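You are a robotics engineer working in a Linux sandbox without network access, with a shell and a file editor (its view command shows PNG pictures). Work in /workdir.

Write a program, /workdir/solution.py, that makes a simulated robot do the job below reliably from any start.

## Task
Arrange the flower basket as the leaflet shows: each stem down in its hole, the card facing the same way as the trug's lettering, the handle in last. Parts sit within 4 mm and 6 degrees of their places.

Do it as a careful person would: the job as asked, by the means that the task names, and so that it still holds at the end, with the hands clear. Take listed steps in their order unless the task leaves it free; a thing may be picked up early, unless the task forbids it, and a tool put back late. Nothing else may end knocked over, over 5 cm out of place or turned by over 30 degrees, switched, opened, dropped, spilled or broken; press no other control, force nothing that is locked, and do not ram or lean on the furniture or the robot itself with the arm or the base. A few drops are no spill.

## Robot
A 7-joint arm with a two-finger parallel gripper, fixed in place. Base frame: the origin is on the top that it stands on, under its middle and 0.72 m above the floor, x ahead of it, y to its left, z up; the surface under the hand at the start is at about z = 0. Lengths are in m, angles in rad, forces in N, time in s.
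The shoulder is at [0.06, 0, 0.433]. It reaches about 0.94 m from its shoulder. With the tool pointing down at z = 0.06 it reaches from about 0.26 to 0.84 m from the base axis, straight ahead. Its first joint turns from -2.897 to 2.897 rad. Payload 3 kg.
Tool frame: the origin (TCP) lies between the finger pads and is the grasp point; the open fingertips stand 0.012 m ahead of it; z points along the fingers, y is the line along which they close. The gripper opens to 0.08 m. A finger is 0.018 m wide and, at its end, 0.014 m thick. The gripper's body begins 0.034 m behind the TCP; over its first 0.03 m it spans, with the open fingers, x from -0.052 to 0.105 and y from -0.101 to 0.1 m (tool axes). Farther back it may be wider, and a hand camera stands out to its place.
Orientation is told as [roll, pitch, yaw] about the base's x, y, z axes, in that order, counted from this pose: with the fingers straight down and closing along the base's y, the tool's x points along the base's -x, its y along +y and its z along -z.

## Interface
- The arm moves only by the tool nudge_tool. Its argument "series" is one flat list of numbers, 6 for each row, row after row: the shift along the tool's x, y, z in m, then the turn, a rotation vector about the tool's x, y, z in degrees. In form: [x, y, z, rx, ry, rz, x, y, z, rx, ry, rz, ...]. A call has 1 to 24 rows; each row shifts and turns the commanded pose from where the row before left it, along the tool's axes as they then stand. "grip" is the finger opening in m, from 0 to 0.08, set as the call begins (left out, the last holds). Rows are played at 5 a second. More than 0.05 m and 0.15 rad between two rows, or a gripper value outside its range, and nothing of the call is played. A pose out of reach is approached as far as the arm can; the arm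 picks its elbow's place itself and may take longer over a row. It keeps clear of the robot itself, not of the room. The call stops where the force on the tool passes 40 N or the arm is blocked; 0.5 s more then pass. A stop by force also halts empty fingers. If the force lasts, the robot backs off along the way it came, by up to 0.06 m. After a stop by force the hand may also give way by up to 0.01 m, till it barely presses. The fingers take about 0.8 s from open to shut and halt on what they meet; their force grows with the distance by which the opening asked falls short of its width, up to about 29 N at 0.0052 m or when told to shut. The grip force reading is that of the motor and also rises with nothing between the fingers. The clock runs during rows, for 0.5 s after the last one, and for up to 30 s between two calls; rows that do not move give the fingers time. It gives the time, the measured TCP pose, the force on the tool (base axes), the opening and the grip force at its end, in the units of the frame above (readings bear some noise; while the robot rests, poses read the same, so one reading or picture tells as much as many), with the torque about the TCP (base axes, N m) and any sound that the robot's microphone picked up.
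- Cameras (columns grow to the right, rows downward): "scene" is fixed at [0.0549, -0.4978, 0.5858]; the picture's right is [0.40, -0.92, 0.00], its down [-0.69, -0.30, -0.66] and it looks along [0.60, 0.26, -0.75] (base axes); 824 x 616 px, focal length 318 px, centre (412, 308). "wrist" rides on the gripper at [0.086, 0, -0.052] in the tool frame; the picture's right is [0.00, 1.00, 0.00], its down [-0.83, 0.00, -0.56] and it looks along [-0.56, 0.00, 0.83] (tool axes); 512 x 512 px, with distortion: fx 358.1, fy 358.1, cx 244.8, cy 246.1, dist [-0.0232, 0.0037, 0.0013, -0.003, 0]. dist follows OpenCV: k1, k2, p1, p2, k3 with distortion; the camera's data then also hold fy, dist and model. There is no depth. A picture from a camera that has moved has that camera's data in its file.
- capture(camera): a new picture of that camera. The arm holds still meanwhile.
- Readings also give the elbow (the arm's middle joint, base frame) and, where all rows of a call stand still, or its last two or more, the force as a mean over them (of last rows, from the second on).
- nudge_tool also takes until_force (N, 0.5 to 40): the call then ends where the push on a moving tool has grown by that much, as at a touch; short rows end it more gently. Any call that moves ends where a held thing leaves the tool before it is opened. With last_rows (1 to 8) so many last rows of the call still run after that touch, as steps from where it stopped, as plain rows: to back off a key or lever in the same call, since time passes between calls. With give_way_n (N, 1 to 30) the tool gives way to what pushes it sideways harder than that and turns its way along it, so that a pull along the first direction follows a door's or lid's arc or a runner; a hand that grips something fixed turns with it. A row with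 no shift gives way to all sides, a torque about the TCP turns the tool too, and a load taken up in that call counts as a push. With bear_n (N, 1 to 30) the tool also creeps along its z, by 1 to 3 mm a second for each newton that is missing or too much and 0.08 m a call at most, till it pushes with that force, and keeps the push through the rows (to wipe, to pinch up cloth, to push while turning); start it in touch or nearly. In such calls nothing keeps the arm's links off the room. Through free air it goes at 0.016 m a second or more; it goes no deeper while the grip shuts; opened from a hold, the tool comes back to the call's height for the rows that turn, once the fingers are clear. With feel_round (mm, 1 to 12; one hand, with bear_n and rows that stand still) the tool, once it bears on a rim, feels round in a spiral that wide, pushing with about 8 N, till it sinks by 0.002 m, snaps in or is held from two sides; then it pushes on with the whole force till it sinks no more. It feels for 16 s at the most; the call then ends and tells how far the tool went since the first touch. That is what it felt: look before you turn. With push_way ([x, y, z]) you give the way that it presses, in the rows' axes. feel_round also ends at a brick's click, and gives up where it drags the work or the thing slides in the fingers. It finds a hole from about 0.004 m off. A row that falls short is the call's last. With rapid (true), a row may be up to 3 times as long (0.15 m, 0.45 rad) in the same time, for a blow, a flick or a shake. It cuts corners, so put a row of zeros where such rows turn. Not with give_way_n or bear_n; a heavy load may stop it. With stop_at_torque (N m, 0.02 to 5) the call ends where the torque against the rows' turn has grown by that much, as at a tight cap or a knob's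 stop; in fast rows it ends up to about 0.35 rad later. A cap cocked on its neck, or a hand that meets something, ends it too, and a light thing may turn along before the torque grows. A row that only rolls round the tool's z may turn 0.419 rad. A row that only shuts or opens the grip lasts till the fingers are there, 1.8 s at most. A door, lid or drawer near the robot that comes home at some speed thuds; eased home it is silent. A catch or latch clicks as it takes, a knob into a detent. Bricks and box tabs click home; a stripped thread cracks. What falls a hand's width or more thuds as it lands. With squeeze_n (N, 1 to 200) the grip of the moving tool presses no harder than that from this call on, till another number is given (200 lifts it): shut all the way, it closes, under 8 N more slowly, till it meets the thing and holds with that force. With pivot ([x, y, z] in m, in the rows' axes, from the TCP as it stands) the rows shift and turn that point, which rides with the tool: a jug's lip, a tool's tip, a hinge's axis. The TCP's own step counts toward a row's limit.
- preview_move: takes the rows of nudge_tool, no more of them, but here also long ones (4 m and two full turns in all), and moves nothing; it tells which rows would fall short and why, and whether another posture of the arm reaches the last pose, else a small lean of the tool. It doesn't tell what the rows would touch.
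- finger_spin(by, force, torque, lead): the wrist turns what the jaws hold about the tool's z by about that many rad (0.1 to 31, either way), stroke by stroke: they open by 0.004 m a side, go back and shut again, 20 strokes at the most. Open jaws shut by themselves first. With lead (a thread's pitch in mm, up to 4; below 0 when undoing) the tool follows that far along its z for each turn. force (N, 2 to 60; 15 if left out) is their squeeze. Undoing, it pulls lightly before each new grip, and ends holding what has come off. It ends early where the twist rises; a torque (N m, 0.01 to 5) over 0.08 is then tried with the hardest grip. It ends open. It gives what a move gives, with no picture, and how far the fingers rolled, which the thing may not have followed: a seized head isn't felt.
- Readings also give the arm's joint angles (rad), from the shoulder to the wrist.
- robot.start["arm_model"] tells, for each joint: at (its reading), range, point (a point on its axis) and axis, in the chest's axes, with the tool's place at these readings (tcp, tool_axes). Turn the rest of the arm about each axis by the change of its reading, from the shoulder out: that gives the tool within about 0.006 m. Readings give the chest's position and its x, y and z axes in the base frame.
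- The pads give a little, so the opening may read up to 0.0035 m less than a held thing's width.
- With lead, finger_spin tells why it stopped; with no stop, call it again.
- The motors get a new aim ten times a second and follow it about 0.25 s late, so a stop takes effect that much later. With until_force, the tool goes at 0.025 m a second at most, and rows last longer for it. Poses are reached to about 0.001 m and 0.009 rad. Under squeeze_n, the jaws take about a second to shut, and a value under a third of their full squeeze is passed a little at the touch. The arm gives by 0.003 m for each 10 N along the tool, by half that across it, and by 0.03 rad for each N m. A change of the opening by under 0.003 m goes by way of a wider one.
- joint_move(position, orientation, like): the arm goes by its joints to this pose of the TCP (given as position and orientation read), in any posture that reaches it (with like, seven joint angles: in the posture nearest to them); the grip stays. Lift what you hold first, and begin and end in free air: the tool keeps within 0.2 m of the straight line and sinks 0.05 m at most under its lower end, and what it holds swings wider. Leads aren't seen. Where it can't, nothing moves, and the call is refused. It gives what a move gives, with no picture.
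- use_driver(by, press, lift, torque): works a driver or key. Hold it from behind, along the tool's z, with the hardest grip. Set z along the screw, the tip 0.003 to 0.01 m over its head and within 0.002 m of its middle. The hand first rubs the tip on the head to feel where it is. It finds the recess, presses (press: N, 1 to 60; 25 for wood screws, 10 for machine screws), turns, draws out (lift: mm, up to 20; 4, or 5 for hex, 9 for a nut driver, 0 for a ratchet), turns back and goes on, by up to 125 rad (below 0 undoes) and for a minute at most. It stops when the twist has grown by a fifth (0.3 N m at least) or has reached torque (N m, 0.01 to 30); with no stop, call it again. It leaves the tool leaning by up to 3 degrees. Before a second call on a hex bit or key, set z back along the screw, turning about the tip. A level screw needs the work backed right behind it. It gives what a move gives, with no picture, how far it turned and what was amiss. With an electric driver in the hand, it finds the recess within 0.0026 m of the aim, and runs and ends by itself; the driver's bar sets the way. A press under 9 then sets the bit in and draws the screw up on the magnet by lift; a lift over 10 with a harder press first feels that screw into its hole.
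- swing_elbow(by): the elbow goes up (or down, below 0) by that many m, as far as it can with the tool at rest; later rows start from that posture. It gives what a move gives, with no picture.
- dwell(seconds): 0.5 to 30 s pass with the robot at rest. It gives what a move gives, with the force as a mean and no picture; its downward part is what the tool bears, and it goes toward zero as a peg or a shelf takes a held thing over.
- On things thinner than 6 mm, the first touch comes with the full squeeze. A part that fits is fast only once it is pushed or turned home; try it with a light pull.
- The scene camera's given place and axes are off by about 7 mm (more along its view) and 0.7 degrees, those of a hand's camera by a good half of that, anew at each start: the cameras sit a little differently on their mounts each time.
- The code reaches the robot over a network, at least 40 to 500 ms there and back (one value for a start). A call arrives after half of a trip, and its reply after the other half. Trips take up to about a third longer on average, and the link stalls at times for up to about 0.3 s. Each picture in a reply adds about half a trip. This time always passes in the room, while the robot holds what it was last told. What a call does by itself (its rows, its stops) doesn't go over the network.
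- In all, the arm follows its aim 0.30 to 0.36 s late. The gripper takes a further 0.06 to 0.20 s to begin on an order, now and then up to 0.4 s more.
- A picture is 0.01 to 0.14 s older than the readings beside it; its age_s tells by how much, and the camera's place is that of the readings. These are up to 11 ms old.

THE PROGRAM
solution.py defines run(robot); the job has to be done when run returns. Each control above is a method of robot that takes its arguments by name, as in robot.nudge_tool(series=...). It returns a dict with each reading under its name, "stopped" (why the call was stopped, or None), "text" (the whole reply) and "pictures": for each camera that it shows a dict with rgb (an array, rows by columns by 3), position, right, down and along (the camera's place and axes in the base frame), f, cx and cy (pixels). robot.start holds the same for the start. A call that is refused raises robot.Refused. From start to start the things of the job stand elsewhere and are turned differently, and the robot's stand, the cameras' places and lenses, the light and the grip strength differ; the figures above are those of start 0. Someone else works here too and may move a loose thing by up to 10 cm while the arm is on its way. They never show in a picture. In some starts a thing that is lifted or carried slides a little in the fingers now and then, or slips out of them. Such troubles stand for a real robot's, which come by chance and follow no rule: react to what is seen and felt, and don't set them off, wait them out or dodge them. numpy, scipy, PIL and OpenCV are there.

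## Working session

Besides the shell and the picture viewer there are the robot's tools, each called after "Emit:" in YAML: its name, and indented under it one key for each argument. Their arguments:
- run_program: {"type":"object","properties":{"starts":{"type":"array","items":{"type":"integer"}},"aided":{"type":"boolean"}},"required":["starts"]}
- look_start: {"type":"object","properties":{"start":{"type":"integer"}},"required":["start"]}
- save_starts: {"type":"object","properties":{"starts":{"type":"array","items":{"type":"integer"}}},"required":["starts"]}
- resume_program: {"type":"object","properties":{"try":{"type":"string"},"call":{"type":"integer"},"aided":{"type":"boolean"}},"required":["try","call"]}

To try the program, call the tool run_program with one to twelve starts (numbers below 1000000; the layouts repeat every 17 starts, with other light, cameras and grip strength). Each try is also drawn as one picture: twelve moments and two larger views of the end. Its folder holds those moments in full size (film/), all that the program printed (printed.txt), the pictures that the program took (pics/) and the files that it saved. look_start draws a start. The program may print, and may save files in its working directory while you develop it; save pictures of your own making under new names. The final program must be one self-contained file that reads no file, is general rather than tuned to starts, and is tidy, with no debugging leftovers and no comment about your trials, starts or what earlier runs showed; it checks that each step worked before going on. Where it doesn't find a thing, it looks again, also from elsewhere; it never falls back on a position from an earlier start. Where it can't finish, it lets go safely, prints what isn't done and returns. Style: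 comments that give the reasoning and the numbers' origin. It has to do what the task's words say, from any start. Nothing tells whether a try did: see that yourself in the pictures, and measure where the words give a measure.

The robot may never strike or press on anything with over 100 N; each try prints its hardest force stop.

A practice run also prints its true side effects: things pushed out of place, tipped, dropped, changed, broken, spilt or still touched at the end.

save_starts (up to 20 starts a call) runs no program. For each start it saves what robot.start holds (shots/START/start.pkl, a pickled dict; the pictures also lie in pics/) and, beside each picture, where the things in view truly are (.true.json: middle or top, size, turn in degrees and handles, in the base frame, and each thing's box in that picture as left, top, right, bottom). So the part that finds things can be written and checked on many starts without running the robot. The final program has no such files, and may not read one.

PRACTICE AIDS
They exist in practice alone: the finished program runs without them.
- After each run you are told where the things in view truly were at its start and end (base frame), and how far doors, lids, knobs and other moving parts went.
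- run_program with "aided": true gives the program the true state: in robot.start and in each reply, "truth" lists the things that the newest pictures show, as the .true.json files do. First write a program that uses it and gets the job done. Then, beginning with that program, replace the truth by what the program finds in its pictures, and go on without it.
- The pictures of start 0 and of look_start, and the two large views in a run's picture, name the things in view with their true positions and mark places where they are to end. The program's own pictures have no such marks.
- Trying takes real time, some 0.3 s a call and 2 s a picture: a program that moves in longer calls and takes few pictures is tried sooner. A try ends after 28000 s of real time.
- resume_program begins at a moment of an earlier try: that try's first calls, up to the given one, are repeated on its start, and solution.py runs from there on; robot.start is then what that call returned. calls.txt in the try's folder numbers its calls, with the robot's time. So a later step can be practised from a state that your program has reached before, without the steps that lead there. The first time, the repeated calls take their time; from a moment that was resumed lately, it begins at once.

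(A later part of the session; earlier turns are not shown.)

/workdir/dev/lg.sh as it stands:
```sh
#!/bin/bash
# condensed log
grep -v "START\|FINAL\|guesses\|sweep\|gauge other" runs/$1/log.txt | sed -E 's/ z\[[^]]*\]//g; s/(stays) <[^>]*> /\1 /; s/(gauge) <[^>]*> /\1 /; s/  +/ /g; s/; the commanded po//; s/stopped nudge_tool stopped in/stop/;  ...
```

```bash
cd /workdir; cat parts/88_gauge.py parts/90_hand.py
```

```text
# ---------------------------------------------------------------------------------------------
# Gauging: how a thing sits in the fingers. The pads leave it free to slide in their plane and to
# turn about the line between them. The pivot is the gripped point with the tool's axes.
# ---------------------------------------------------------------------------------------------

# In the hand the card's tip matters most, so it is a part of its own. Its top rim is left out:
# in the hand's shade either of its two edges may look like the outline.
HELD_CARD = replace(CARD, parts=[CARD.parts[0], Part("wood", lathe((4, 1.95), (45.5, 1.95)), 0.003),
                                 Part("wood", lathe((0, 0.3), (0.25, 1), (1, 1.7), (2, 1.95)), 0.0002)])
CARD_RIM = (-0.03, -0.005, 0.072), (0.03, 0.002, 0.077)
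# The handle's round tips show only once it is out of its blocks.
HELD_HANDLE = replace(HANDLE, parts=HANDLE.parts + [
    Part("wood", tip + lathe(*profile), spacing) for tip, _ in TIPS
    for profile, spacing in ((((0, 0.5), (0.5, 2), (1.6, 3.5), (3.2, 4.5), (5, 4.7)), 0.0005), (((7, 4.7), (28, 4.7)), 0.004))])
# Rings round the brick's holes: one just inside the rims of their chamfers, and two outside.
RINGS = np.array([HOLES[:, None] + lathe((0, radius), count=12) for radius in (3.8, 5.2, 6.6)]).reshape(-1, 3)


def slipped(frame, pivot, slides, turns):
    """The frames of a held thing after some slides along its own z and turns between the pads."""
    return frame @ pivot @ pose(slides[:, None] * pivot[2, :3] * (1, 0, 1), spin(turns[:, None] * (0, 1, 0))) @ inverse(pivot)


def gauge_brick(brick, pivot, picture, _):
    """The frame of a held brick, and whether the picture tells it. Its ends seldom show, so it goes
    by its holes: the shade changes across their rims, by 10 % on average, and not just outside."""

    def merits(frames):
        pixels = picture.pixels(carry(frames, RINGS)).reshape(len(frames), 3, -1, 2)
        shades, shown = np.log(picture.sample(picture.rgb, pixels)[..., 1] + 0.02), picture.shows(pixels[:, 2])
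        changes = np.minimum(np.abs(np.diff(shades, axis=1)), 0.15)
        return ((changes[:, 0] - changes[:, 1]) * shown).sum(1) / (shown.sum(1) + 10)

    def moved(frame, steps):
        return frame @ pivot @ pose(steps[:, :3], spin(steps[:, 3:])) @ inverse(pivot)

    def climbed(frame):
        for size in np.geomspace(1, 0.15, 14):
            steps = chance.normal(0, size, (200, 6)) * (0.002, 0.0003, 0.001, 0.003, 0.015, 0.003)
            steps[0] = 0
            frames = moved(frame, steps)
            frame = frames[merits(frames).argmax()]
        return merits(frame[None])[0], frame

    chance = np.random.default_rng(0)
    fits = [climbed(brick.frame)]
    if fits[0][0] < 0.07:
        steps = lattice(np.arange(-0.016, 0.016, 0.001), np.arange(-0.008, 0.014, 0.0015), np.arange(-0.45, 0.45, 0.02))
        frames = moved(brick.frame, steps @ np.eye(6)[[0, 2, 4]])
        fits += map(climbed, frames[cheapest(-np.concatenate(list(map(merits, np.array_split(frames, 50)))))[:6]])
    merit, frame = max(fits, key=lambda fit: fit[0])
    note("gauge brick", fits[0][0], merit)
    return (frame, True) if merit > 0.05 else (brick.frame, False)


def gauge_rigid(thing, pivot, picture, fingers):
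    """The frame of a held card or handle, and whether the picture tells it."""

    def fitted(start, cost):
        seen = Thing({CARD: HELD_CARD, HANDLE: HELD_HANDLE}.get(thing.kind, thing.kind), start)
        screens = Obstacles(fingers.shapes + [Shape([box(start, *CARD_RIM)])] * (thing.kind is CARD))
        doubts = (0.001, 0.0005, 0.002, 0.03, 0.05, 0.03)
        match, = fit_outlines([Fit(seen, [picture], doubts, pivot, screens)], REACHES[2:])
        return match.found - cost, seen.frame

    # Mostly it sits as it was taken, so a fit from another start has to be clearly better.
    fits = [fitted(thing.frame, 0)]
    if fits[0][0] < 0.9:
        slides, turns, _ = lattice(np.linspace(-0.012, 0.008, 6), np.linspace(-0.7, 0.7, 15), 0).T
        fits += map(fitted, slipped(thing.frame, pivot, slides, turns), 0.05 + 4 * np.abs(slides) + 0.2 * np.abs(turns))
    merit, frame = max(fits, key=lambda fit: fit[0])
    note("gauge rigid", fits[0][0], merit)
    if merit < (0.5 if thing.kind is HANDLE else 0.25):
        return thing.frame, False
    if thing.kind is HANDLE:  # a fit is held back toward its start, and the long legs magnify what is left
        frame = fitted(fitted(frame, 0)[1], 0)[1]
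        sure = edges(HELD_HANDLE.parts[-4:], frame, picture, 0.001, fingers)[3]
        note("gauge tips", (sure > 0).sum(), (sure >= 0).sum())
        if (sure > 0).sum() < 0.25 * (sure >= 0).sum():  # in front of other wood the tip does not show
            return thing.frame, False
    return frame, True


def stem_ends(flower, side, picture):
    """Looks along a flower's stem for its tip and its neck. Yields those that show, each as a point
    in the flower's frame, the picture's row that it is at, and how many rows that may be off."""
    stalk, head = flower.kind.parts[:2]
    zs = np.arange(-0.05, 0.14, 0.00025)
    across_it = np.linspace(-0.003, 0.003, 13)[:, None] * side
    pixels = picture.pixels(carry(flower.frame, zs[:, None] * UP)[:, None] + across_it)
    # Glints wash out the stem's colour, but it stays greener than what is on both sides of it.
    red, green, blue = np.log(ndimage.uniform_filter(picture.sample(picture.rgb, pixels), (7, 2, 1)) + 0.02).T
    tint, greens = green - (red + blue) / 2, picture.sample(picture.mask("green"), pixels)
    thin = ramp(tint[6] - np.maximum(tint[1], tint[12]), 0.045, 0.05)
    thick = np.maximum(greens[:, [2, 10]].mean(1), picture.sample(picture.mask(head.colour), pixels[:, 6]))
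    shown = picture.shows(pixels[:, 6])
    off_green = shown & (greens[:, [0, 12]].max(1) < 0.5)
    # Blur puts the tip 0.6 mm farther out, and the round calyx the neck as much farther in.
    for z, signs, clear, length, within, doubt in (
            (-0.0006, thin, off_green, 32, 0.05, 2),
            (stalk.points[:, 2].max() + 0.0006, thick, shown, 16, 0.012, 4)):
        rise = ndimage.correlate1d(signs, np.repeat([-1, 0, 1], (length, 1, length)) / length)
        rise *= ndimage.minimum_filter1d(clear, length) * np.sqrt(np.maximum(1 - ((zs - z) / within) ** 2, 0))
        note("stem end", z, 1000 * (zs[rise.argmax()] - z), rise.max())
        if rise.max() > 0.55:
            yield z * UP, pixels[rise.argmax(), 6, 1], doubt


def gauge_flower(flower, pivot, picture, fingers):
    """The frame of a held flower, and whether its tip shows. In the shut fingers it looks pressed to
    55 % of its width. Its outline tells how it lies between them, and the ends of its stem how it
    has slid and turned."""
    flatten = pivot @ np.diag([1, 0.55, 1, 1]) @ inverse(pivot)
    parts = [part._replace(points=carry(flatten, part.points)) for part in flower.kind.parts]
    seen = Thing(replace(flower.kind, parts=parts), flower.frame)
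    fit_outlines([Fit(seen, [picture], (1e-5, 0.0005, 1e-5, 0.03, 1e-5, 0.03), pivot, fingers)], REACHES[2:])
    slides, turns, _ = lattice(np.arange(-0.008, 0.0081, 0.0004), np.arange(-0.5, 0.5, 0.002), 0).T
    frames = slipped(seen.frame, pivot, slides, turns)
    # The squeeze pushes a head up to 3 mm along its stem; turns are rare, but may be large.
    costs = 2 * np.log1p((slides / 0.003) ** 2) + 1.5 * np.log1p((turns / 0.015) ** 2)
    ends = list(stem_ends(seen, seen.frame[:3, :3] @ pivot[:3, 1], picture))
    for point, row, doubt in ends:
        costs += ((picture.pixels(carry(frames, point))[:, 1] - row) / doubt) ** 2 / 2
    return frames[costs.argmin()], any(point[2] < 0 for point, _, _ in ends)


# ---------------------------------------------------------------------------------------------
# The hand: picking up, setting in and laying down.
# ---------------------------------------------------------------------------------------------

TOUCH = 4  # N: well over the force reading's noise of 1 N, and harmless to foam and wire


class Feeler:
    """Works out where a hole is from the heights at which a tip lands round it: on the chamfer it
    lands the deeper the nearer it is. Offsets are along and across the way in which a held thing
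    can slide between the pads; the camera measures that way to 2.5 mm, the other to 1 mm."""

    STEP = 0.0004

    def __init__(self, slot):
        self.slot = slot
        self.x, self.y, self.z = np.meshgrid(*(np.arange(-count, count + 1) * self.STEP for count in (25, 12, 15)),
                                             indexing="ij")
        self.odds = (1 + ((self.x / 0.0025) ** 2 + (self.y / 0.001) ** 2 + (self.z / 0.002) ** 2) / 4) ** -3

    def best(self):
        """The offset at which the tip is most likely to go in."""
        odds = ndimage.gaussian_filter(self.odds.sum(2), 0.6 * self.slot.play / self.STEP, mode="constant")
        at = np.unravel_index(odds.argmax(), odds.shape)
        return np.array([self.x[at][0], self.y[at][0]])

    def landed(self, offset, depth):
        off = np.hypot(self.x - offset[0], self.y - offset[1])
        misfit = (np.maximum(self.slot.chamfer - off, 0) + self.z - depth) / 0.0005
        self.odds *= (0.03 + ramp(off, self.slot.play, 0.001)) * (1 + misfit ** 2 / 4) ** -2.5


class Hand:
    """Handles one thing at a time, and raises a Mishap where a step is not as it should be."""

    def __init__(self, arm, eyes, world):
        self.arm, self.eyes, self.world = arm, eyes, world
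        self.hold = self.grasp = None  # grasp: the tool's pose in the held thing's frame
        self.gripped = 0.0             # the width that the fingers read when they took it
        self.doubted = np.zeros(6)     # the two ends of the last thing that seemed to have moved
        self.shown = []                # where the held thing has been gauged

    def _carry(self, thing, grasp):
        self.world.held, self.grasp = thing, grasp
        own = inverse(grasp) if thing else None
        self.arm.load = Thing(thing.kind, own).balls(np.eye(4)) if thing else NO_BALLS
        self.eyes.held = [carry(own, part.points) for part in thing.kind.parts] if thing else []

    def keep(self):
        """Makes sure that the held thing is still between the fingers."""
        if self.world.held and "left the tool" in (self.arm.stopped or ""):
            self.arm.grip(0)  # from a gentle squeeze they would be slow to show it
        if self.world.held and self.arm.width < 0.3 * self.gripped:
            name = self.world.held.kind.name
            self._carry(None, None)
            raise Mishap(f"the {name} slipped out", self.arm.tool[:3, 3])

    def _go(self, joints, stops):
        """Goes to the first of some stops, if need be by way of a higher place; tells whether it could."""
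        arm, obstacles = self.arm, self.world.obstacles()
        for _ in range(2):
            arrived = arm.go(joints, stops, obstacles, 6)
            self.keep()
            if arrived:
                return True
            arm.withdraw(obstacles, 0.2)
            self.keep()
        return False

    # -- Picking up ----------------------------------------------------------------------------

    def _check(self, thing):
        """Makes sure that a thing has not been moved. One picture may mislead, so it is overruled
        if a search has since found the thing at the same place again."""
        ends = np.append(thing.frame[:3, 3], thing.anchor)
        if not self.world.stays(thing, [self.eyes.snap()]) and norm(ends - self.doubted) > 0.005:
            self.doubted = ends
            self.world.things.remove(thing)
            raise Mishap(f"the {thing.kind.name} is no longer where it was", thing.anchor)

    def pick(self, thing, hold, move):
        arm, world, name = self.arm, self.world, thing.kind.name
        arm.withdraw(world.obstacles())
        arm.grip(hold.opening)
        if not self._go(move.joints, move.stops):
            raise Mishap(f"the arm found no way to the {name}")
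        planned = thing.frame
        self._check(thing)
        before, at, after = thing.frame @ inverse(planned) @ np.array(move.stops)
        self.eyes.pictures.clear()
        if arm.line(before, shifted(at, 0.2 * (before - at)[:3, 3]), step=0.005, rest=0, until_force=TOUCH):
            arm.line(at, step=0.0025, until_force=TOUCH)
        reached = gap_between(at, arm.tool)[0] < 0.004
        if reached and lies_flat(thing):
            arm.bear(TOUCH / 2)
        off = inverse(at) @ arm.tool
        note("reached", thing, np.round(1000 * off[:3, 3], 1), arm.force)
        # The pads give by up to 3.5 mm, and a chenille head squeezes to under half its width. A
        # brick or a card that is taken askew may stay so.
        widest = hold.width + (0.01 if hold.rough and thing.kind not in FLOWERS else 0.003)
        if not reached or not 0.2 * hold.width < arm.grip(0, hold.squeeze) < widest:
            note("no grip", arm.width)
            arm.grip(hold.opening)
            arm.line(before, step=0.01)
            world.things.remove(thing)
            raise Mishap(f"the fingers did not get the {name}", thing.anchor)
        note("gripped", arm.width, hold.width)
        world.things.remove(thing)
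        self.hold, self.gripped, self.shown = hold, arm.width, []
        self._carry(thing, hold.tool @ pose(off[:3, 3] * (1, 0, 1)))  # the fingers centre it
        free = arm.line(shifted(arm.aim, (after - at)[:3, 3]), step=0.004, until_force=3 * TOUCH)
        self.keep()
        if not free and (arm.stopped or thing.upright):
            arm.line(at, step=0.004, until_force=TOUCH)
            self.let_go(thing.frame)
            raise Mishap(f"the {name} did not come free", thing.anchor)
        if hold.squeeze < FULL and thing.kind not in FLOWERS:
            arm.grip(0)
        arm.withdraw(world.obstacles())
        self.keep()

    def _gauge(self, grasp):
        """Takes a picture, and measures in it how the held thing sits, near a grasp; tells whether
        that is sure."""
        arm, picture = self.arm, self.eyes.shoot()
        thing = Thing(self.world.held.kind, arm.tool @ inverse(grasp))
        middles, halves, _ = hand_boxes(arm.width, body=False)
        fingers = Obstacles([Shape(list(zip(arm.tool @ pose(middles), halves)))])
        gauge = {BRICK: gauge_brick, CARD: gauge_rigid, HANDLE: gauge_rigid}.get(thing.kind, gauge_flower)
        pivot = pose(self.hold.point, grasp[:3, :3])
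        frame, sure = gauge(thing, pivot, picture, fingers)
        change = inverse(thing.frame @ pivot) @ frame @ pivot
        note("gauge", thing, Thing(thing.kind, frame), np.round(1000 * change[:3, 3], 1), np.round(np.degrees(turn_of(change[:3, :3])), 1), arm.width)
        self._carry(self.world.held, inverse(frame) @ arm.tool)
        self.eyes.keep(picture)
        return sure

    # -- Setting down --------------------------------------------------------------------------

    def let_go(self, frame):
        """Opens the fingers just enough, and draws them back; the thing is then taken to be at frame."""
        arm, thing = self.arm, self.world.held
        arm.grip(self.hold.width + RELEASE)
        self._carry(None, None)
        arm.line(backed(arm.aim, 0.04), step=0.008, until_force=2 * TOUCH)
        thing.frame = frame
        self.world.things.append(thing)
        self.eyes.pictures.clear()

    def _plan(self, goals, costs):
        move = best_setting(self.arm, self.world.held.kind, goals, costs, self.grasp, self.hold.width,
                            self.world.obstacles())
        if move is None:
            raise Mishap(f"there is no room to set the {self.world.held.kind.name} down as it is held")
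        return move

    def _showplaces(self, move):
        """Yields postures and poses in which to gauge the held thing: close to where it is to go,
        with none of the other things behind its tip and, if that can be, with the trug in view.
        No two are close together, so that each has another background."""
        arm, hover, kind = self.arm, move.stops[0], self.world.held.kind
        obstacles, screens = self.world.obstacles(), self.world.screens()
        offsets = np.concatenate([length * cone(0, 0.6, 1.1, 1.4, count=8) for length in (0.04, 0.08, 0.13, 0.2)])
        tools = shifted(hover, offsets)
        gaps = np.minimum(obstacles.hand_gap(tools, hand_boxes(arm.width)), obstacles.load_gap(tools, arm.load))
        costs = np.where(gaps > 0.008, 4 * norm(offsets) + 20 * np.maximum(0.03 - gaps, 0), np.inf)
        # Of the handle's tips the camera sees the one that is away from it.
        probes = lattice(-LEG_X * np.sign(self.grasp[0, 0]) * (kind is HANDLE), 0, np.linspace(-0.02, 0.035, 10))
        trug, runs = carry(self.world.one(TRUG).frame, TRUG.marks[0][1]), np.geomspace(0.01, 0.8, 34)[:, None]
        for index in np.flatnonzero(np.isfinite(costs)):
            points, eye = carry(tools[index] @ inverse(self.grasp), probes), carry(tools[index], self.eyes.mount[:3, 3])
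            behind = screens.point_gap(points + runs[..., None] * unit(points - eye)) < 0.003 + 0.05 * runs
            costs[index] += 3 * behind.any(0).mean() * (kind is not BRICK) \
                - (2 if kind is BRICK else 0.5) * self.eyes.in_view(tools[index], trug)
        for tool in tools[cheapest(costs)[:40]]:
            if all(norm(tool[:3, 3] - place) > 0.05 for place in self.shown):
                joints = arm.follows(move.joints, [hover, tool], obstacles)
                if joints is not None and arm.chain.strain(joints) < arm.chain.strain(move.joints) + 0.5:
                    self.shown.append(tool[:3, 3])
                    yield joints, tool

    def _show(self, move):
        """Gauges the held thing, and tells whether the gauge is sure. If its tip seems to have moved
        by more than the squeeze explains, a picture from elsewhere has to show the same."""
        arm, believed = self.arm, self.grasp
        grasps, blind = [believed], self.world.held.kind in STEMS and unseen_tip(self.hold)
        for joints, tool in itertools.islice(self._showplaces(move), 1 if blind else 3):
            onward = arm.follows(joints, [tool, *move.stops], self.world.obstacles()) is not None
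            self._go(joints, [tool] + move.stops * onward)
            self.eyes.pictures.clear()
            if self._gauge(believed):
                if min(gap_between(inverse(self.grasp), inverse(each))[0] for each in grasps) < 0.006:
                    return True
                grasps.append(self.grasp)
        if len(grasps) > 1:
            self._carry(self.world.held, grasps[-1])
        return False

    def set_in(self, basket, slot):
        """Brings the held thing over a slot, feels it in, and lets go. If the basket seems to have
        moved, or the thing does not go in, it takes a closer look and tries again."""
        for attempt in range(3):
            if attempt:
                self.world.review(basket.goal(slot)[:3, 3])
                self.keep()
            sure = self._show(self._plan(*basket.goals(slot)))
            move = self._plan(*basket.goals(slot))
            if not self._go(move.joints, move.stops):
                continue
            own = inverse(basket.goal(slot)) @ move.stops[1] @ inverse(self.grasp)
            self.eyes.snap()
            if (basket.stays(self.eyes.pictures) or attempt) and self._feel_in(slot, basket.goal(slot) @ own, own[2, 3], sure):
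                if slot.kind is HANDLE:  # with its legs at opposite walls of their holes it cannot sag to a side
                    self.arm.line(turned(basket.goal(slot)[:3, 3], UP, 0.015) @ self.arm.aim, step=0.001)
                return self.let_go(basket.goal(slot) @ shifted(own, -own[2, 3] * UP))
        raise Mishap(f"the {slot.kind.name} did not go into its place")

    def _feel_in(self, slot, goal, short, sure):
        """Lowers the held thing to a goal that is short of home; tells whether it went in. Where
        it lands on the rim, it is lifted and tried where the hole is then likeliest. A tip that
        the camera is not sure of may miss the brick altogether, so it must touch the hole's bottom."""
        arm, feeler, tip = self.arm, Feeler(slot), inverse(self.grasp)[:3, 3]
        along, mouth = across(arm.tool[:3, 1])[0], goal[:3, 3] + (slot.depth - short) * UP
        axes = np.array([along, np.cross(UP, along), -UP])
        clear, probing = 0.005, not sure and short < 0.001
        for _ in range(6):
            above = shifted(goal @ self.grasp, feeler.best() @ axes[:2] + (slot.depth - short + clear) * UP)
            if arm.line(above, step=0.005, until_force=slot.push):
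                arm.trim(above, tip)
                note("above", Thing(slot.kind, arm.tool @ inverse(self.grasp)))
                for way, step, rest in ((clear + 0.006, 0.001, 0), (slot.depth - short - 0.006, 0.002, 1), (0.007, 0.001, 1))[:2 + probing]:
                    if not arm.shift(-way * UP, step=step, rest=rest, until_force=slot.push):
                        break
            self.keep()
            *offset, depth = axes @ (carry(arm.tool, tip) - mouth)
            note("felt", Thing(slot.kind, arm.tool @ inverse(self.grasp)), np.round(1000 * np.array(offset), 1), "depth", 1000 * depth, "of", slot.depth - short, arm.force, probing, bool(arm.stopped))
            # The height in the fingers is good to about 3 mm. A stem that misses the brick may land
            # on the trug's rim, 8 mm short of a hole's depth.
            if depth > slot.depth - short - (0.005 if slot.kind in STEMS else 0.008) and (arm.stopped or not probing):
                return True
            # A stem that binds halfway drops home once it is let go; pulled, it would lift the brick.
            if slot.kind in STEMS and sure and depth > 0.012:
                return True
            if not -0.008 < depth < 0.009:
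                break  # it is not on a chamfer: it has turned in the fingers, or something is in the way
            feeler.landed(offset, depth)
            clear = max(0.003, 0.003 - depth)
            arm.shift((clear + depth) * UP, step=0.005, rest=0)
        arm.shift(max(mouth[2] + 0.02 - carry(arm.tool, tip)[2], 0.005) * UP, step=0.005)
        return False

    def put_down(self, goals, costs):
        """Sets the held thing on the table at the best of some goals, and finds how it came to rest."""
        arm, world, thing = self.arm, self.world, self.world.held
        move = self._plan(goals, costs)
        if not self._go(move.joints, move.stops):
            raise Mishap(f"the arm found no way to put the {thing.kind.name} down")
        if arm.line(shifted(move.stops[1], 0.008 * UP), step=0.005, until_force=TOUCH):
            arm.line(move.stops[1], step=0.001, until_force=TOUCH)
        self.keep()
        self.let_go(move.stops[1] @ inverse(self.grasp))
        if not world.confirm(thing):
            world.things.remove(thing)
            raise Mishap(f"the {thing.kind.name} is not where it was put", thing.anchor)
```

```bash
cd /workdir; dev/lg.sh 031_start3 220 | grep -v "rows \[\|went \[\|POSTURE\|follow\|big <\|no route" | sed -n 18,33p; dev/lg.sh 031_start3 220 | grep "gauge\|PLAN\|MISHAP" | cut -c1-200; for k in 0 1 2 9; do echo == $k;  dev/lg.sh 031_start$k 220 | grep "gauge\|PLAN\|MISHAP\|felt\|LAY" | cut -c1-200; done
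```

```text
[32|52|7] LAY ANEW <handle [0.273 0.047 0.041] err[-1.7 1.6 1.3] dtilt-0 dyaw0.5> -90/w10/z90/o30R 2.17
[42|67|8] stays <handle [0.274 0.045 0.041] err[-1.5 -0.4 1.4] dtilt-0 dyaw0.4> 1 0.53 1 True
[44|74|8] reached <handle [0.274 0.045 0.041] err[-1.5 -0.4 1.4] dtilt-0 dyaw0.4> [-1.3 -0.3 0.3] [ 0. 0.3 -1.6]
[45|75|8] gripped 0.0086 0.01
[68|119|11] settle <handle [-0.009 0.646 0.006] err[-1.3 -0.2 1.3] dtilt-0 dyaw179.9> 2 0.683 0.887 [ 0.72 0.72 -0.08]
[68|119|11] PLAN handle in the trug 1.64 <handle [-0.009 0.646 0.006] err[-1.3 -0.2 1.3] dtilt-0 dyaw179.9> rim/w14/z195/o40 False
[72|125|12] stays <handle [-0.01 0.646 0.006] err[-1.6 0.1 0.8] dtilt-0 dyaw179.9> 1 0.867 1 True
[74|131|12] reached <handle [-0.01 0.646 0.006] err[-1.6 0.1 0.8] dtilt-0 dyaw179.9> [0.6 0.3 0.6] [1.1 0. 0.3]
[75|132|12] gripped 0.0131 0.0144
[81|144|17] gauge rigid 0.67 0.67
[81|144|17] gauge tips 0 0
[81|144|17] gauge <handle [0.172 0.323 0.188] err[ 0.6 -3.5 -0.4] dtilt1 dyaw1.7> [-2.1 0.4 1.9] [ 1. -1.5 0. ] 0.0131
[84|152|17] stays <trug [0.225 0.383 0.025] err[-0.2 -0.3 0. ] dtilt0 dyaw0.2> 2 0 0 True
[89|160|17] above <handle [0.225 0.382 0.156] err[ 1. -2.7 -0.3] dtilt-1 dyaw2.1>
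[90|164|17] stop row 11: touch [-0.2, 0.8, 0.4]
[90|164|17] felt <handle [0.225 0.383 0.15 ] err[ 1. -3.2 -0.2] dtilt-1 dyaw2.3> [ 0.3 -0.3] depth 1.21 of 0.028 [-0.2 0.8 0.4] False True
[0|0|2] PLAN handle in the trug 0.0372 <handle [0.373 0.034 0.109] err[-0.3 0. -0.1] dtilt0 dyaw-0.1> 45/w14/z195/o40 False
[14|27|3] MISHAP the handle slipped out
[32|52|6] PLAN handle in the trug inf None None False
[32|52|7] PLAN handle in the trug inf None None False
[32|52|7] PLAN handle in its block inf None None False
[32|52|7] PLAN handle in its block inf None None False
[68|119|11] PLAN handle in the trug 1.64 <handle [-0.009 0.646 0.006] err[-1.3 -0.2 1.3] dtilt-0 dyaw179.9> rim/w14/z195/o40 False
[81|144|17] gauge rigid 0.67 0.67
[81|144|17] gauge tips 0 0
[81|144|17] gauge <handle [0.172 0.323 0.188] err[ 0.6 -3.5 -0.4] dtilt1 dyaw1.7> [-2.1 0.4 1.9] [ 1. -1.5 0. ] 0.0131
[152|260|25] gauge rigid 0.719 0.719
[152|260|25] gauge tips 0 0
[152|260|25] gauge <handle [0.132 0.472 0.195] err[ 0.3 -3.2 -0.8] dtilt-0 dyaw1.7> [ 0.4 -0.4 -0.4] [ 0.8 0.4 -0.3] 0.0131
[221|374|35] gauge rigid 0.649 0.649
[221|374|35] gauge tips 0 0
[221|374|35] gauge <handle [0.134 0.29 0.197] err[ 0.4 -5.6 -0.6] dtilt-1 dyaw1.8> [-0.2 0.3 0.5] [ 0.8 -0.3 -0. ] 0.0131
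[266|451|35] MISHAP the handle did not go into its place
[282|481|37] PLAN handle in the trug 1.71 <handle [-0.01 0.645 0.006] err[-1.1 -0. 1.3] dtilt0 dyaw-0.3> rim/w14/z195/o40 False
[295|509|42] gauge rigid 0.833 0.833
[295|509|42] gauge tips 0 0
[295|509|42] gauge <handle [0.221 0.382 0.214] err[-1.5 0.9 -0. ] dtilt1 dyaw175.4> [-0.9 -0.3 -0.7] [-0.5 -4.9 -0.3] 0.0129
[360|615|51] gauge rigid 0.843 0.843
[360|615|51] gauge tips 0 0
[360|615|51] gauge <handle [0.225 0.34 0.182] err[-1.4 -2. -0.5] dtilt-0 dyaw177.8> [-0.5 -0.1 1.9] [-0.6 1.6 0.1] 0.0129
[425|726|60] gauge rigid 0.831 0.831
[425|726|60] gauge tips 0 0
[425|726|60] gauge <handle [0.195 0.409 0.18 ] err[-0.6 -3.8 -0.1] dtilt-0 dyaw177.8> [0.7 0.1 0.2] [-0.7 0.7 -0.2] 0.0129
[471|804|60] MISHAP the handle did not go into its place
[486|835|64] PLAN handle in the trug 1.93 <handle [-0.005 0.644 0.006] err[ 0.5 -0.6 1.1] dtilt-0 dyaw179.6> rim/w14/z195/o40 False
[499|860|69] gauge rigid 0.832 0.832
[499|860|69] gauge tips 0 0
[499|860|69] gauge <handle [0.223 0.378 0.216] err[-0.7 -2.6 -0.5] dtilt1 dyaw178.3> [-1. -0.1 1.7] [-1.3 -1.6 -0.2] 0.0129
[502|868|74] gauge rigid 0.87 0.87
[502|868|74] gauge tips 0 0
[502|868|74] gauge <handle [0.222 0.343 0.181] err[-0.9 0.4 -0.6] dtilt0 dyaw175.5> [-0.9 -0.7 -0.5] [-0.3 -4.4 -0.4] 0.0129
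[571|982|84] gauge rigid 0.83 0.83
[571|982|84] gauge tips 0 0
[571|982|84] gauge <handle [0.198 0.41 0.179] err[-0.8 0.7 -0.6] dtilt0 dyaw175.6> [-0.4 0.3 0.3] [-0.1 0.7 0.1] 0.0129
[642|1099|96] gauge rigid 0.812 0.812
[642|1099|96] gauge tips 0 0
[642|1099|96] gauge <handle [0.225 0.428 0.241] err[-0.6 0.3 -0. ] dtilt-1 dyaw175.8> [ 0.9 -0.3 -0.3] [ 0.1 -0.1 0.1] 0.0129
[678|1166|97] MISHAP the handle did not go into its place
[693|1195|99] PLAN handle in the trug 2 <handle [-0.006 0.644 0.006] err[0.8 0.4 0.8] dtilt-0 dyaw179.9> rim/w14/z195/o40 False
[706|1223|105] gauge rigid 0.663 0.663
[706|1223|105] gauge tips 0 0
[706|1223|105] gauge <handle [0.169 0.323 0.188] err[-0.1 -2.4 -0.3] dtilt1 dyaw2.5> [-1.1 0.5 1.7] [ 1. -2.4 -0.3] 0.0129
[773|1335|115] gauge rigid 0.78 0.78
[773|1335|115] gauge tips 0 0
[773|1335|115] gauge <handle [0.134 0.472 0.197] err[-0.4 -4. -0.1] dtilt-0 dyaw1.5> [-0.4 -0. -0.2] [0.8 1.2 0. ] 0.0125
[841|1450|125] gauge rigid 0.7 0.7
[841|1450|125] gauge tips 0 0
[841|1450|125] gauge <handle [0.134 0.289 0.198] err[ 0.9 -6. -0.6] dtilt-1 dyaw2.0> [ 0.2 -0.2 1. ] [ 1.1 -0.8 0.1] 0.0125
[887|1528|125] MISHAP the handle did not go into its place
[903|1559|128] PLAN handle in the trug 2.84 <handle [-0.009 0.644 0.006] err[-0.5 -0.4 1.3] dtilt-0 dyaw-0.0> rim/w14/z195/o40 False
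[916|1584|133] gauge rigid 0.634 0.634
[916|1584|134] gauge tips 0 0
[916|1584|134] gauge <handle [0.171 0.323 0.19 ] err[ 0.7 -2.1 -0.7] dtilt1 dyaw2.0> [-1.9 0.1 1.5] [ 1.2 -1.6 -0.4] 0.013
[978|1689|143] gauge rigid 0.793 0.793
[978|1689|143] gauge tips 0 0
[978|1689|143] gauge <handle [0.133 0.473 0.197] err[ 0.1 -3.5 -0.3] dtilt-0 dyaw1.5> [ 1.1 0.5 -0.3] [0.7 1.2 0.2] 0.013
[1045|1802|152] gauge rigid 0.659 0.659
[1045|1802|153] gauge tips 0 0
[1045|1802|153] gauge <handle [0.226 0.204 0.266] err[ 0.6 -4.3 -0.3] dtilt-1 dyaw3.7> [-0.7 -0.2 -0.8] [ 0.5 -2.1 0.5] 0.013
[1087|1877|153] MISHAP the handle did not go into its place
[1102|1906|155] PLAN handle in the trug 2.92 <handle [-0.011 0.645 0.006] err[-0.9 -0.9 1. ] dtilt-0 dyaw0.2> rim/w14/z195/o40 False
[1115|1934|162] gauge rigid 0.815 0.815
[1115|1934|162] gauge tips 0 0
[1115|1934|162] gauge <handle [0.223 0.38 0.214] err[-1.5 1.1 -0.1] dtilt-0 dyaw175.4> [-0.8 -0.1 -0.3] [-0.5 -4.6 -0.4] 0.0132
[1177|2038|172] gauge rigid 0.809 0.809
[1177|2038|172] gauge tips 0 0
[1177|2038|172] gauge <handle [0.224 0.341 0.181] err[-1.2 -2.5 -0.4] dtilt1 dyaw177.6> [ 0. -0.2 1.5] [-0.6 1.6 0.1] 0.0132
[1247|2158|183] gauge rigid 0.766 0.766
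[1247|2158|183] gauge tips 0 0
[1247|2158|183] gauge <handle [0.197 0.41 0.181] err[-1.2 -3.9 0.1] dtilt-0 dyaw177.8> [0.4 0.1 0.6] [-0.7 0.7 -0. ] 0.0132
[1293|2238|184] MISHAP the handle did not go into its place
[1308|2268|187] PLAN handle in the trug 4.29 <handle [-0.006 0.646 0.006] err[0.1 0.5 1.3] dtilt-0 dyaw179.8> rim/w14/z195/o40 False
[1321|2294|193] gauge rigid 0.835 0.835
[1321|2294|194] gauge tips 0 0
[1321|2294|194] gauge <handle [0.222 0.38 0.214] err[-1.9 -0.6 -0.8] dtilt1 dyaw176.8> [-1.3 -0.3 1.3] [-0.6 -3.3 -0.7] 0.0127
== 0
[0|0|2] PLAN handle in the trug 0.0561 <handle [ 0.324 -0.689 0.109] err[-0.2 -1.2 0. ] dtilt0 dyaw1.0> 45/w14/z195/o40 False
[12|20|2] MISHAP the handle slipped out
[33|43|6] PLAN handle in the trug inf None None False
[33|43|6] PLAN handle in the trug inf None None False
[33|43|6] PLAN handle in its block inf None None False
[33|43|6] PLAN handle in its block inf None None False
[33|43|6] LAY ANEW <handle [ 0.34 -0.706 0.017] err[ 0.8 -0.6 1.8] dtilt1 dyaw-179.8> -90/w10/z125/o30R 1.41
[42|59|7] MISHAP there is no room to set the handle down as it is held
[45|63|7] gauge rigid 0.962 0.962
[45|63|7] gauge tips 6 8
[45|63|7] gauge <handle [ 0.348 -0.689 0.193] err[-1.6 0.2 -0.4] dtilt-1 dyaw-179.4> [-0.8 -0.6 1.2] [-0. 0.1 -0.2] 0.0084
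[55|77|7] felt <handle [ 0.324 -0.689 0.109] err[-0.3 0.9 -0.8] dtilt0 dyaw-179.7> [0.4 0.1] depth 27.8 of 0.028 [-1.4 1.8 1. ] False False
[58|83|8] PLAN handle in the trug 0.0831 <handle [ 0.323 -0.689 0.109] err[-0.7 -0.3 -0. ] dtilt0 dyaw-179.6> 45/w14/z195/o40 False
[75|110|17] gauge rigid 0.836 0.836
[75|110|17] gauge tips 51 53
[75|110|17] gauge <handle [ 0.293 -0.483 0.189] err[ 0.3 -0.9 0.7] dtilt0 dyaw0.7> [ 1.4 -0.2 -1.7] [-0.2 0.2 0.1] 0.0128
[85|131|17] felt <handle [ 0.237 -0.427 0.124] err[ 0.1 -1.2 1.5] dtilt1 dyaw-0.3> [-0.9 -0.2] depth 26.5 of 0.028 [1.4 0. 2.1] False False
== 1
[0|0|2] PLAN handle in the trug 0.232 <handle [ 0.732 -0.143 0.109] err[-0.6 -1.2 0. ] dtilt0 dyaw0.9> 45/w14/z195/o40 False
[18|39|10] gauge rigid 0.645 0.645
[18|39|10] gauge tips 51 53
[18|39|10] gauge <handle [0.492 0.002 0.198] err[ 1.2 -1.3 0.6] dtilt1 dyaw0.2> [ 0.5 0.1 -0.4] [-0.7 0.2 0. ] 0.0132
[20|51|10] MISHAP the handle slipped out
[51|97|15] PLAN handle in the trug inf None None False
[51|97|17] PLAN handle in the trug 2.73 <handle [ 0.408 -0.027 0.036] err[-0.7 -0.3 2.1] dtilt1 dyaw-179.8> rim/w14/z195/o40 False
[73|142|26] gauge rigid 0.778 0.778
[73|142|26] gauge tips 0 0
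[73|142|26] gauge <handle [ 0.307 -0.053 0.187] err[-1.2 0.3 -1. ] dtilt-0 dyaw-1.3> [ 0.5 -0.6 -0.4] [ 0. -2.5 -0.4] 0.0135
[83|166|26] felt <handle [0.362 0.003 0.123] err[-1. -0.9 -1. ] dtilt0 dyaw0.0> [-0.4 0.8] depth 28 of 0.028 [ 0.5 -0.9 -0.2] False False
== 2
[0|0|2] PLAN handle in the trug 0.314 <handle [ 0.388 -0.157 0.109] err[-0.3 -0.3 0.1] dtilt0 dyaw-0.2> 45/w14/z195/o40 False
[12|20|3] gauge rigid 0.919 0.919
[12|20|3] gauge tips 52 54
[12|20|3] gauge <handle [0.213 0.144 0.232] err[ 1. -1. 0.4] dtilt0 dyaw-179.9> [-0.1 -0.3 2.4] [ 1.1 0.2 -0.3] 0.013
[17|27|3] MISHAP the handle slipped out
[53|74|9] PLAN handle in the trug inf None None False
[53|74|9] PLAN handle in the trug inf None None False
[53|74|9] PLAN handle in its block inf None None False
[53|74|9] PLAN handle in its block inf None None False
[53|74|10] LAY ANEW <handle [0.271 0.15 0.048] err[-0.1 -0.1 2. ] dtilt0 dyaw0.0> 90/w10/z125/o30R 0.955
[81|118|13] PLAN handle in the trug inf None None False
[81|118|14] PLAN handle in the trug 2.7 <handle [0.022 0.491 0.007] err[-0.4 0.3 0.6] dtilt1 dyaw-0.0> rim/w14/z195/o40 False
[98|150|16] gauge rigid 0.989 0.989
[98|150|16] gauge tips 0 0
[98|150|16] gauge <handle [0.384 0.087 0.188] err[-5. -1.1 -0.2] dtilt1 dyaw1.7> [-0.8 -0.1 0.4] [-1. -1.7 -1.1] 0.0126
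[109|166|17] MISHAP the handle slipped out
[128|194|20] PLAN handle in the trug inf None None False
[128|194|20] PLAN handle in the trug inf None None False
[128|194|20] PLAN handle in its block inf None None False
[128|194|20] PLAN handle in its block inf None None False
[128|194|20] LAY ANEW <handle [0.26 0.07 0.037] err[-0.3 0.8 1.1] dtilt0 dyaw0.1> -110/w10/z90/o30R 1.62
[157|244|24] PLAN handle in the trug inf None None False
[157|244|26] PLAN handle in the trug 3.03 <handle [0.019 0.489 0.006] err[-0.6 -0. 0.1] dtilt0 dyaw0.1> rim/w14/z195/o40 False
[175|277|28] gauge rigid 1 1
[175|277|28] gauge tips 0 0
[175|277|28] gauge <handle [0.383 0.087 0.188] err[-3.2 -1. 0.4] dtilt1 dyaw0.7> [ 0.4 -0. -0.8] [-0.7 -0.6 -0.9] 0.0131
[184|289|28] felt <handle [0.329 0.144 0.15 ] err[-2.7 -0.5 0.1] dtilt-1 dyaw0.9> [0.2 0.7] depth 0.864 of 0.028 [-0.1 -0.8 0.8] False True
[191|298|28] felt <handle [0.331 0.141 0.15 ] err[-2.2 -0.5 0.1] dtilt-1 dyaw0.8> [-2. 0.] depth 0.853 of 0.028 [ 0.8 0.3 -0.8] False True
[198|307|28] felt <handle [0.331 0.144 0.15 ] err[-2.1 -0.3 -0.3] dtilt-1 dyaw0.7> [-0.2 -1.2] depth 1.35 of 0.028 [0.2 0.5 0.7] False True
[205|316|28] felt <handle [0.328 0.147 0.151] err[-1.4 -1.4 0.4] dtilt0 dyaw0.8> [3.1 0.9] depth -0.357 of 0.028 [ 0.2 0. -0.3] False True
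[212|325|28] felt <handle [0.333 0.142 0.149] err[-0.9 -0.8 0.5] dtilt-1 dyaw1.5> [-2.7 -2.9] depth 1.51 of 0.028 [ 0.4 -0.7 0.3] False True
[219|335|28] felt <handle [0.332 0.143 0.149] err[-0.9 -1.5 0.3] dtilt-1 dyaw0.8> [-1.8 -1.4] depth 1.66 of 0.028 [ 0.8 0.2 -0.4] False True
[248|369|32] gauge rigid 1 1
[248|369|32] gauge tips 0 0
[248|369|32] gauge <handle [0.407 0.145 0.189] err[-3.5 -0.7 -0.1] dtilt1 dyaw1.1> [ 0. -0.1 -0.4] [-1.2 0.1 -0.5] 0.0131
[256|380|32] felt <handle [0.33 0.144 0.15 ] err[-2.8 -0.4 0.1] dtilt-1 dyaw0.8> [ 0.1 -0.2] depth 0.935 of 0.028 [-0.4 -0.3 0.3] False True
[263|389|32] felt <handle [0.33 0.141 0.15 ] err[-3.2 -0.8 -0. ] dtilt-1 dyaw0.8> [-2.3 -1.1] depth 1.04 of 0.028 [-0.1 -0.2 1.2] False True
[270|398|32] felt <handle [0.329 0.142 0.149] err[-2.6 -0.5 0. ] dtilt-1 dyaw0.7> [-1.5 -0.4] depth 1.96 of 0.028 [ 0.7 -0.3 0.3] False True
[278|411|32] felt <handle [0.327 0.141 0.124] err[-1.5 -1.1 0. ] dtilt-1 dyaw0.3> [-2.9 1.3] depth 27 of 0.028 [-0.4 0.1 -0.1] False False
== 9
[0|0|2] PLAN handle in the trug 1.26 <handle [ 0.239 -0.315 0.109] err[ 0.3 -0. 0. ] dtilt0 dyaw-0.2> -54/w14/z195/o40 False
[20|41|10] gauge rigid 0.779 0.779
[20|41|10] gauge tips 57 96
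[20|41|10] gauge <handle [ 0.373 -0.132 0.266] err[ 0.2 -0.2 -0.1] dtilt0 dyaw0.3> [ 0.1 -0.6 -0.9] [-0. 0.3 0.1] 0.0128
[22|51|10] MISHAP the handle slipped out
[45|90|15] PLAN handle in the trug inf None None False
[45|90|17] PLAN handle in the trug 2.42 <handle [ 0.349 -0.07 0.043] err[0.3 0.2 1.5] dtilt0 dyaw179.9> -48/w14/z195/o40 False
[59|124|27] gauge rigid 0.671 0.671
[59|124|27] gauge tips 50 79
[59|124|27] gauge <handle [ 0.375 -0.082 0.198] err[ 0.7 -1.6 1.5] dtilt0 dyaw0.0> [ 0.6 -0.7 1.1] [-0.9 0.6 -0.4] 0.0125
[69|150|27] felt <handle [0.374 0.045 0.124] err[ 0.9 -0.7 0.8] dtilt0 dyaw0.3> [0.1 1.2] depth 27.2 of 0.028 [0.6 1.8 2.9] False False
```

```bash
cd /workdir; grep -h "gripped 0.01\|gauge <handle\|PLAN handle in the trug [0-9]" runs/031_start{1,2,3}/log.txt | sed -E 's/ z\[[^]]*\]//g; s/  +/ /g' | cut -c1-220 | head -60; grep -n "HANDLE\|LEG_X\|ARCH" parts/65_things.py parts/82_basket.py parts/85_plan.py parts/95_job.py | cut -c1-200
```

```text
[0|0|2] PLAN handle in the trug 0.232 <handle [ 0.732 -0.143 0.109] err[-0.6 -1.2 0. ] dtilt0 dyaw0.9> 45/w14/z195/o40 False
[11|25|2] gripped 0.0132 0.0144
[18|39|10] gauge <handle [0.492 0.003 0.197] err[ 1.4 -0.2 0.2] dtilt0 dyaw0.1> <handle [0.492 0.002 0.198] err[ 1.2 -1.3 0.6] dtilt1 dyaw0.2> [ 0.5 0.1 -0.4] [-0.7 0.2 0. ] 0.0132
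[51|97|17] PLAN handle in the trug 2.73 <handle [ 0.408 -0.027 0.036] err[-0.7 -0.3 2.1] dtilt1 dyaw-179.8> rim/w14/z195/o40 False
[60|118|18] gripped 0.0135 0.0144
[73|142|26] gauge <handle [ 0.307 -0.052 0.188] err[-1.1 0.8 -0.4] dtilt-1 dyaw1.2> <handle [ 0.307 -0.053 0.187] err[-1.2 0.3 -1. ] dtilt-0 dyaw-1.3> [ 0.5 -0.6 -0.4] [ 0. -2.5 -0.4] 0.0135
[0|0|2] PLAN handle in the trug 0.314 <handle [ 0.388 -0.157 0.109] err[-0.3 -0.3 0.1] dtilt0 dyaw-0.2> 45/w14/z195/o40 False
[7|13|2] gripped 0.0131 0.0144
[12|20|3] gauge <handle [0.213 0.144 0.234] err[ 0.8 -1.2 2.4] dtilt-1 dyaw179.8> <handle [0.213 0.144 0.232] err[ 1. -1. 0.4] dtilt0 dyaw-179.9> [-0.1 -0.3 2.4] [ 1.1 0.2 -0.3] 0.013
[81|118|14] PLAN handle in the trug 2.7 <handle [0.022 0.491 0.007] err[-0.4 0.3 0.6] dtilt1 dyaw-0.0> rim/w14/z195/o40 False
[88|133|15] gripped 0.0129 0.0144
[98|150|16] gauge <handle [0.386 0.087 0.188] err[-3.5 -0.9 -0.4] dtilt0 dyaw0.0> <handle [0.384 0.087 0.188] err[-5. -1.1 -0.2] dtilt1 dyaw1.7> [-0.8 -0.1 0.4] [-1. -1.7 -1.1] 0.0126
[157|244|26] PLAN handle in the trug 3.03 <handle [0.019 0.489 0.006] err[-0.6 -0. 0.1] dtilt0 dyaw0.1> rim/w14/z195/o40 False
[165|261|27] gripped 0.0131 0.0144
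[175|277|28] gauge <handle [0.385 0.088 0.188] err[-0.5 -0.5 0.4] dtilt0 dyaw0.0> <handle [0.383 0.087 0.188] err[-3.2 -1. 0.4] dtilt1 dyaw0.7> [ 0.4 -0. -0.8] [-0.7 -0.6 -0.9] 0.0131
[248|369|32] gauge <handle [0.409 0.145 0.189] err[-1. -1.3 -0.1] dtilt0 dyaw1.2> <handle [0.407 0.145 0.189] err[-3.5 -0.7 -0.1] dtilt1 dyaw1.1> [ 0. -0.1 -0.4] [-1.2 0.1 -0.5] 0.0131
[0|0|2] PLAN handle in the trug 0.0372 <handle [0.373 0.034 0.109] err[-0.3 0. -0.1] dtilt0 dyaw-0.1> 45/w14/z195/o40 False
[9|17|3] gripped 0.0129 0.0144
[68|119|11] PLAN handle in the trug 1.64 <handle [-0.009 0.646 0.006] err[-1.3 -0.2 1.3] dtilt-0 dyaw179.9> rim/w14/z195/o40 False
[75|132|12] gripped 0.0131 0.0144
[81|144|17] gauge <handle [0.169 0.327 0.188] err[-1.7 -0. 0. ] dtilt0 dyaw0.2> <handle [0.172 0.323 0.188] err[ 0.6 -3.5 -0.4] dtilt1 dyaw1.7> [-2.1 0.4 1.9] [ 1. -1.5 0. ] 0.0131
[152|260|25] gauge <handle [0.133 0.473 0.195] err[ 1.2 -2.3 -1.3] dtilt-1 dyaw2.1> <handle [0.132 0.472 0.195] err[ 0.3 -3.2 -0.8] dtilt-0 dyaw1.7> [ 0.4 -0.4 -0.4] [ 0.8 0.4 -0.3] 0.0131
[221|374|35] gauge <handle [0.134 0.292 0.198] err[ 0.2 -3.8 -0.3] dtilt-2 dyaw1.4> <handle [0.134 0.29 0.197] err[ 0.4 -5.6 -0.6] dtilt-1 dyaw1.8> [-0.2 0.3 0.5] [ 0.8 -0.3 -0. ] 0.0131
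[282|481|37] PLAN handle in the trug 1.71 <handle [-0.01 0.645 0.006] err[-1.1 -0. 1.3] dtilt0 dyaw-0.3> rim/w14/z195/o40 False
[289|497|38] gripped 0.0129 0.0144
[295|509|42] gauge <handle [0.223 0.382 0.214] err[-0.1 1. 0.3] dtilt0 dyaw-179.7> <handle [0.221 0.382 0.214] err[-1.5 0.9 -0. ] dtilt1 dyaw175.4> [-0.9 -0.3 -0.7] [-0.5 -4.9 -0.3] 0.0129
[360|615|51] gauge <handle [0.225 0.343 0.182] err[-1.5 0.9 -0.4] dtilt-1 dyaw176.2> <handle [0.225 0.34 0.182] err[-1.4 -2. -0.5] dtilt-0 dyaw177.8> [-0.5 -0.1 1.9] [-0.6 1.6 0.1] 0.0129
[425|726|60] gauge <handle [0.195 0.411 0.18 ] err[-1.1 -2.5 -0.3] dtilt-1 dyaw177.0> <handle [0.195 0.409 0.18 ] err[-0.6 -3.8 -0.1] dtilt-0 dyaw177.8> [0.7 0.1 0.2] [-0.7 0.7 -0.2] 0.0129
[486|835|64] PLAN handle in the trug 1.93 <handle [-0.005 0.644 0.006] err[ 0.5 -0.6 1.1] dtilt-0 dyaw179.6> rim/w14/z195/o40 False
[493|848|64] gripped 0.0129 0.0144
[499|860|69] gauge <handle [0.225 0.382 0.216] err[ 0.7 1.2 -0.4] dtilt0 dyaw180.0> <handle [0.223 0.378 0.216] err[-0.7 -2.6 -0.5] dtilt1 dyaw178.3> [-1. -0.1 1.7] [-1.3 -1.6 -0.2] 0.0129
[502|868|74] gauge <handle [0.224 0.343 0.182] err[0.7 0.3 0.1] dtilt0 dyaw180.0> <handle [0.222 0.343 0.181] err[-0.9 0.4 -0.6] dtilt0 dyaw175.5> [-0.9 -0.7 -0.5] [-0.3 -4.4 -0.4] 0.0129
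[571|982|84] gauge <handle [0.198 0.41 0.179] err[-0.6 1.2 -0.8] dtilt0 dyaw174.9> <handle [0.198 0.41 0.179] err[-0.8 0.7 -0.6] dtilt0 dyaw175.6> [-0.4 0.3 0.3] [-0.1 0.7 0.1] 0.0129
[642|1099|96] gauge <handle [0.224 0.428 0.241] err[-1.7 -0.2 0.3] dtilt-1 dyaw175.9> <handle [0.225 0.428 0.241] err[-0.6 0.3 -0. ] dtilt-1 dyaw175.8> [ 0.9 -0.3 -0.3] [ 0.1 -0.1 0.1] 0.0129
[693|1195|99] PLAN handle in the trug 2 <handle [-0.006 0.644 0.006] err[0.8 0.4 0.8] dtilt-0 dyaw179.9> rim/w14/z195/o40 False
[700|1211|100] gripped 0.013 0.0144
[706|1223|105] gauge <handle [0.168 0.326 0.188] err[-0.9 0.9 0.2] dtilt0 dyaw0.1> <handle [0.169 0.323 0.188] err[-0.1 -2.4 -0.3] dtilt1 dyaw2.5> [-1.1 0.5 1.7] [ 1. -2.4 -0.3] 0.0129
[773|1335|115] gauge <handle [0.133 0.473 0.197] err[-0.8 -2.8 -0.2] dtilt-1 dyaw2.6> <handle [0.134 0.472 0.197] err[-0.4 -4. -0.1] dtilt-0 dyaw1.5> [-0.4 -0. -0.2] [0.8 1.2 0. ] 0.0125
[841|1450|125] gauge <handle [0.134 0.292 0.198] err[ 0.8 -3.1 -0.7] dtilt-2 dyaw1.2> <handle [0.134 0.289 0.198] err[ 0.9 -6. -0.6] dtilt-1 dyaw2.0> [ 0.2 -0.2 1. ] [ 1.1 -0.8 0.1] 0.0125
[903|1559|128] PLAN handle in the trug 2.84 <handle [-0.009 0.644 0.006] err[-0.5 -0.4 1.3] dtilt-0 dyaw-0.0> rim/w14/z195/o40 False
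[910|1572|128] gripped 0.013 0.0144
[916|1584|134] gauge <handle [0.169 0.326 0.19 ] err[-0.7 1.3 -0.6] dtilt0 dyaw0.4> <handle [0.171 0.323 0.19 ] err[ 0.7 -2.1 -0.7] dtilt1 dyaw2.0> [-1.9 0.1 1.5] [ 1.2 -1.6 -0.4] 0.013
[978|1689|143] gauge <handle [0.134 0.473 0.197] err[ 1. -2.5 0.2] dtilt-1 dyaw2.8> <handle [0.133 0.473 0.197] err[ 0.1 -3.5 -0.3] dtilt-0 dyaw1.5> [ 1.1 0.5 -0.3] [0.7 1.2 0.2] 0.013
[1045|1802|153] gauge <handle [0.224 0.204 0.265] err[-1. -4.4 -0.5] dtilt-2 dyaw1.6> <handle [0.226 0.204 0.266] err[ 0.6 -4.3 -0.3] dtilt-1 dyaw3.7> [-0.7 -0.2 -0.8] [ 0.5 -2.1 0.5] 0.013
[1102|1906|155] PLAN handle in the trug 2.92 <handle [-0.011 0.645 0.006] err[-0.9 -0.9 1. ] dtilt-0 dyaw0.2> rim/w14/z195/o40 False
[1109|1922|156] gripped 0.0132 0.0144
[1115|1934|162] gauge <handle [0.225 0.381 0.214] err[0. 1.7 0. ] dtilt-1 dyaw-179.9> <handle [0.223 0.38 0.214] err[-1.5 1.1 -0.1] dtilt-0 dyaw175.4> [-0.8 -0.1 -0.3] [-0.5 -4.6 -0.4] 0.0132
[1177|2038|172] gauge <handle [0.223 0.343 0.181] err[-1.8 0. -0.1] dtilt0 dyaw175.9> <handle [0.224 0.341 0.181] err[-1.2 -2.5 -0.4] dtilt1 dyaw177.6> [ 0. -0.2 1.5] [-0.6 1.6 0.1] 0.0132
[1247|2158|183] gauge <handle [0.196 0.412 0.181] err[-1.7 -2.3 0. ] dtilt-1 dyaw177.1> <handle [0.197 0.41 0.181] err[-1.2 -3.9 0.1] dtilt-0 dyaw177.8> [0.4 0.1 0.6] [-0.7 0.7 -0. ] 0.0132
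[1308|2268|187] PLAN handle in the trug 4.29 <handle [-0.006 0.646 0.006] err[0.1 0.5 1.3] dtilt-0 dyaw179.8> rim/w14/z195/o40 False
[1315|2282|187] gripped 0.0127 0.0144
[1321|2294|194] gauge <handle [0.225 0.383 0.214] err[ 0.5 1.7 -0.5] dtilt0 dyaw-179.9> <handle [0.222 0.38 0.214] err[-1.9 -0.6 -0.8] dtilt1 dyaw176.8> [-1.3 -0.3 1.3] [-0.6 -3.3 -0.7] 0.0127
parts/65_things.py:115:TRUG_FLOOR, HANDLE_SEAT = 0.012, 0.022
parts/65_things.py:149:LEG_X, BAR_Z, CANE, WRAP, WRAP_HALF, BEND = 0.113, 0.195, 0.005, 0.0072, 0.035, 0.06
parts/65_things.py:151:_HALF_ARCH = np.array([(LEG_X, 0, 0.028), (LEG_X, 0, 0.08), *np.column_stack(
parts/65_things.py:152:    [LEG_X - BEND + BEND * np.cos(_ANGLES), 0 * _ANGLES, BAR_Z - BEND + BEND * np.sin(_ANGLES)]),
parts/65_things.py:154:CANES = [(a * (side, 1, 1), b * (side, 1, 1)) for side in (-1, 1) for a, b in zip(_HALF_ARCH, _HALF_ARCH[1:])]
parts/65_things.py:155:TIPS = [(np.array((x, 0, 0)), np.array((x, 0, 0.028))) for x in (-LEG_X, LEG_X)]
parts/65_things.py:157:HANDLE = Kind(
parts/82_basket.py:27:         Slot("handle in the trug", HANDLE, (0, 0, HANDLE_SEAT), 0.028, 0.0012, 0.004, 6))
parts/82_basket.py:31:STANDS = {CARD: [STEPS[1]._replace(name="card in its hole, facing any way"), IN_BLOCK[CARD]], HANDLE: [IN_BLOCK[HANDLE]]}
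parts/85_plan.py:73:                    for x in (-LEG_X, LEG_X) for z in (0.125, 0.09) for turn in (90, 270)
parts/85_plan.py:87:    BRICK: brick_holds(), CARD: card_holds(), HANDLE: handle_holds()}.items()}
parts/95_job.py:16:    on_back = pose((0, -kind.anchor[1][2], WRAP if kind is HANDLE else STEM), spin((-np.pi / 2, 0, 0)))
parts/95_job.py:29:    return {BRICK: HOLDS[BRICK][0], CARD: OVER_FLAT_CARD[0], HANDLE: hold_at(BAR_Z * UP, 0, 0.04, 0, roll=90)}[kind]
```

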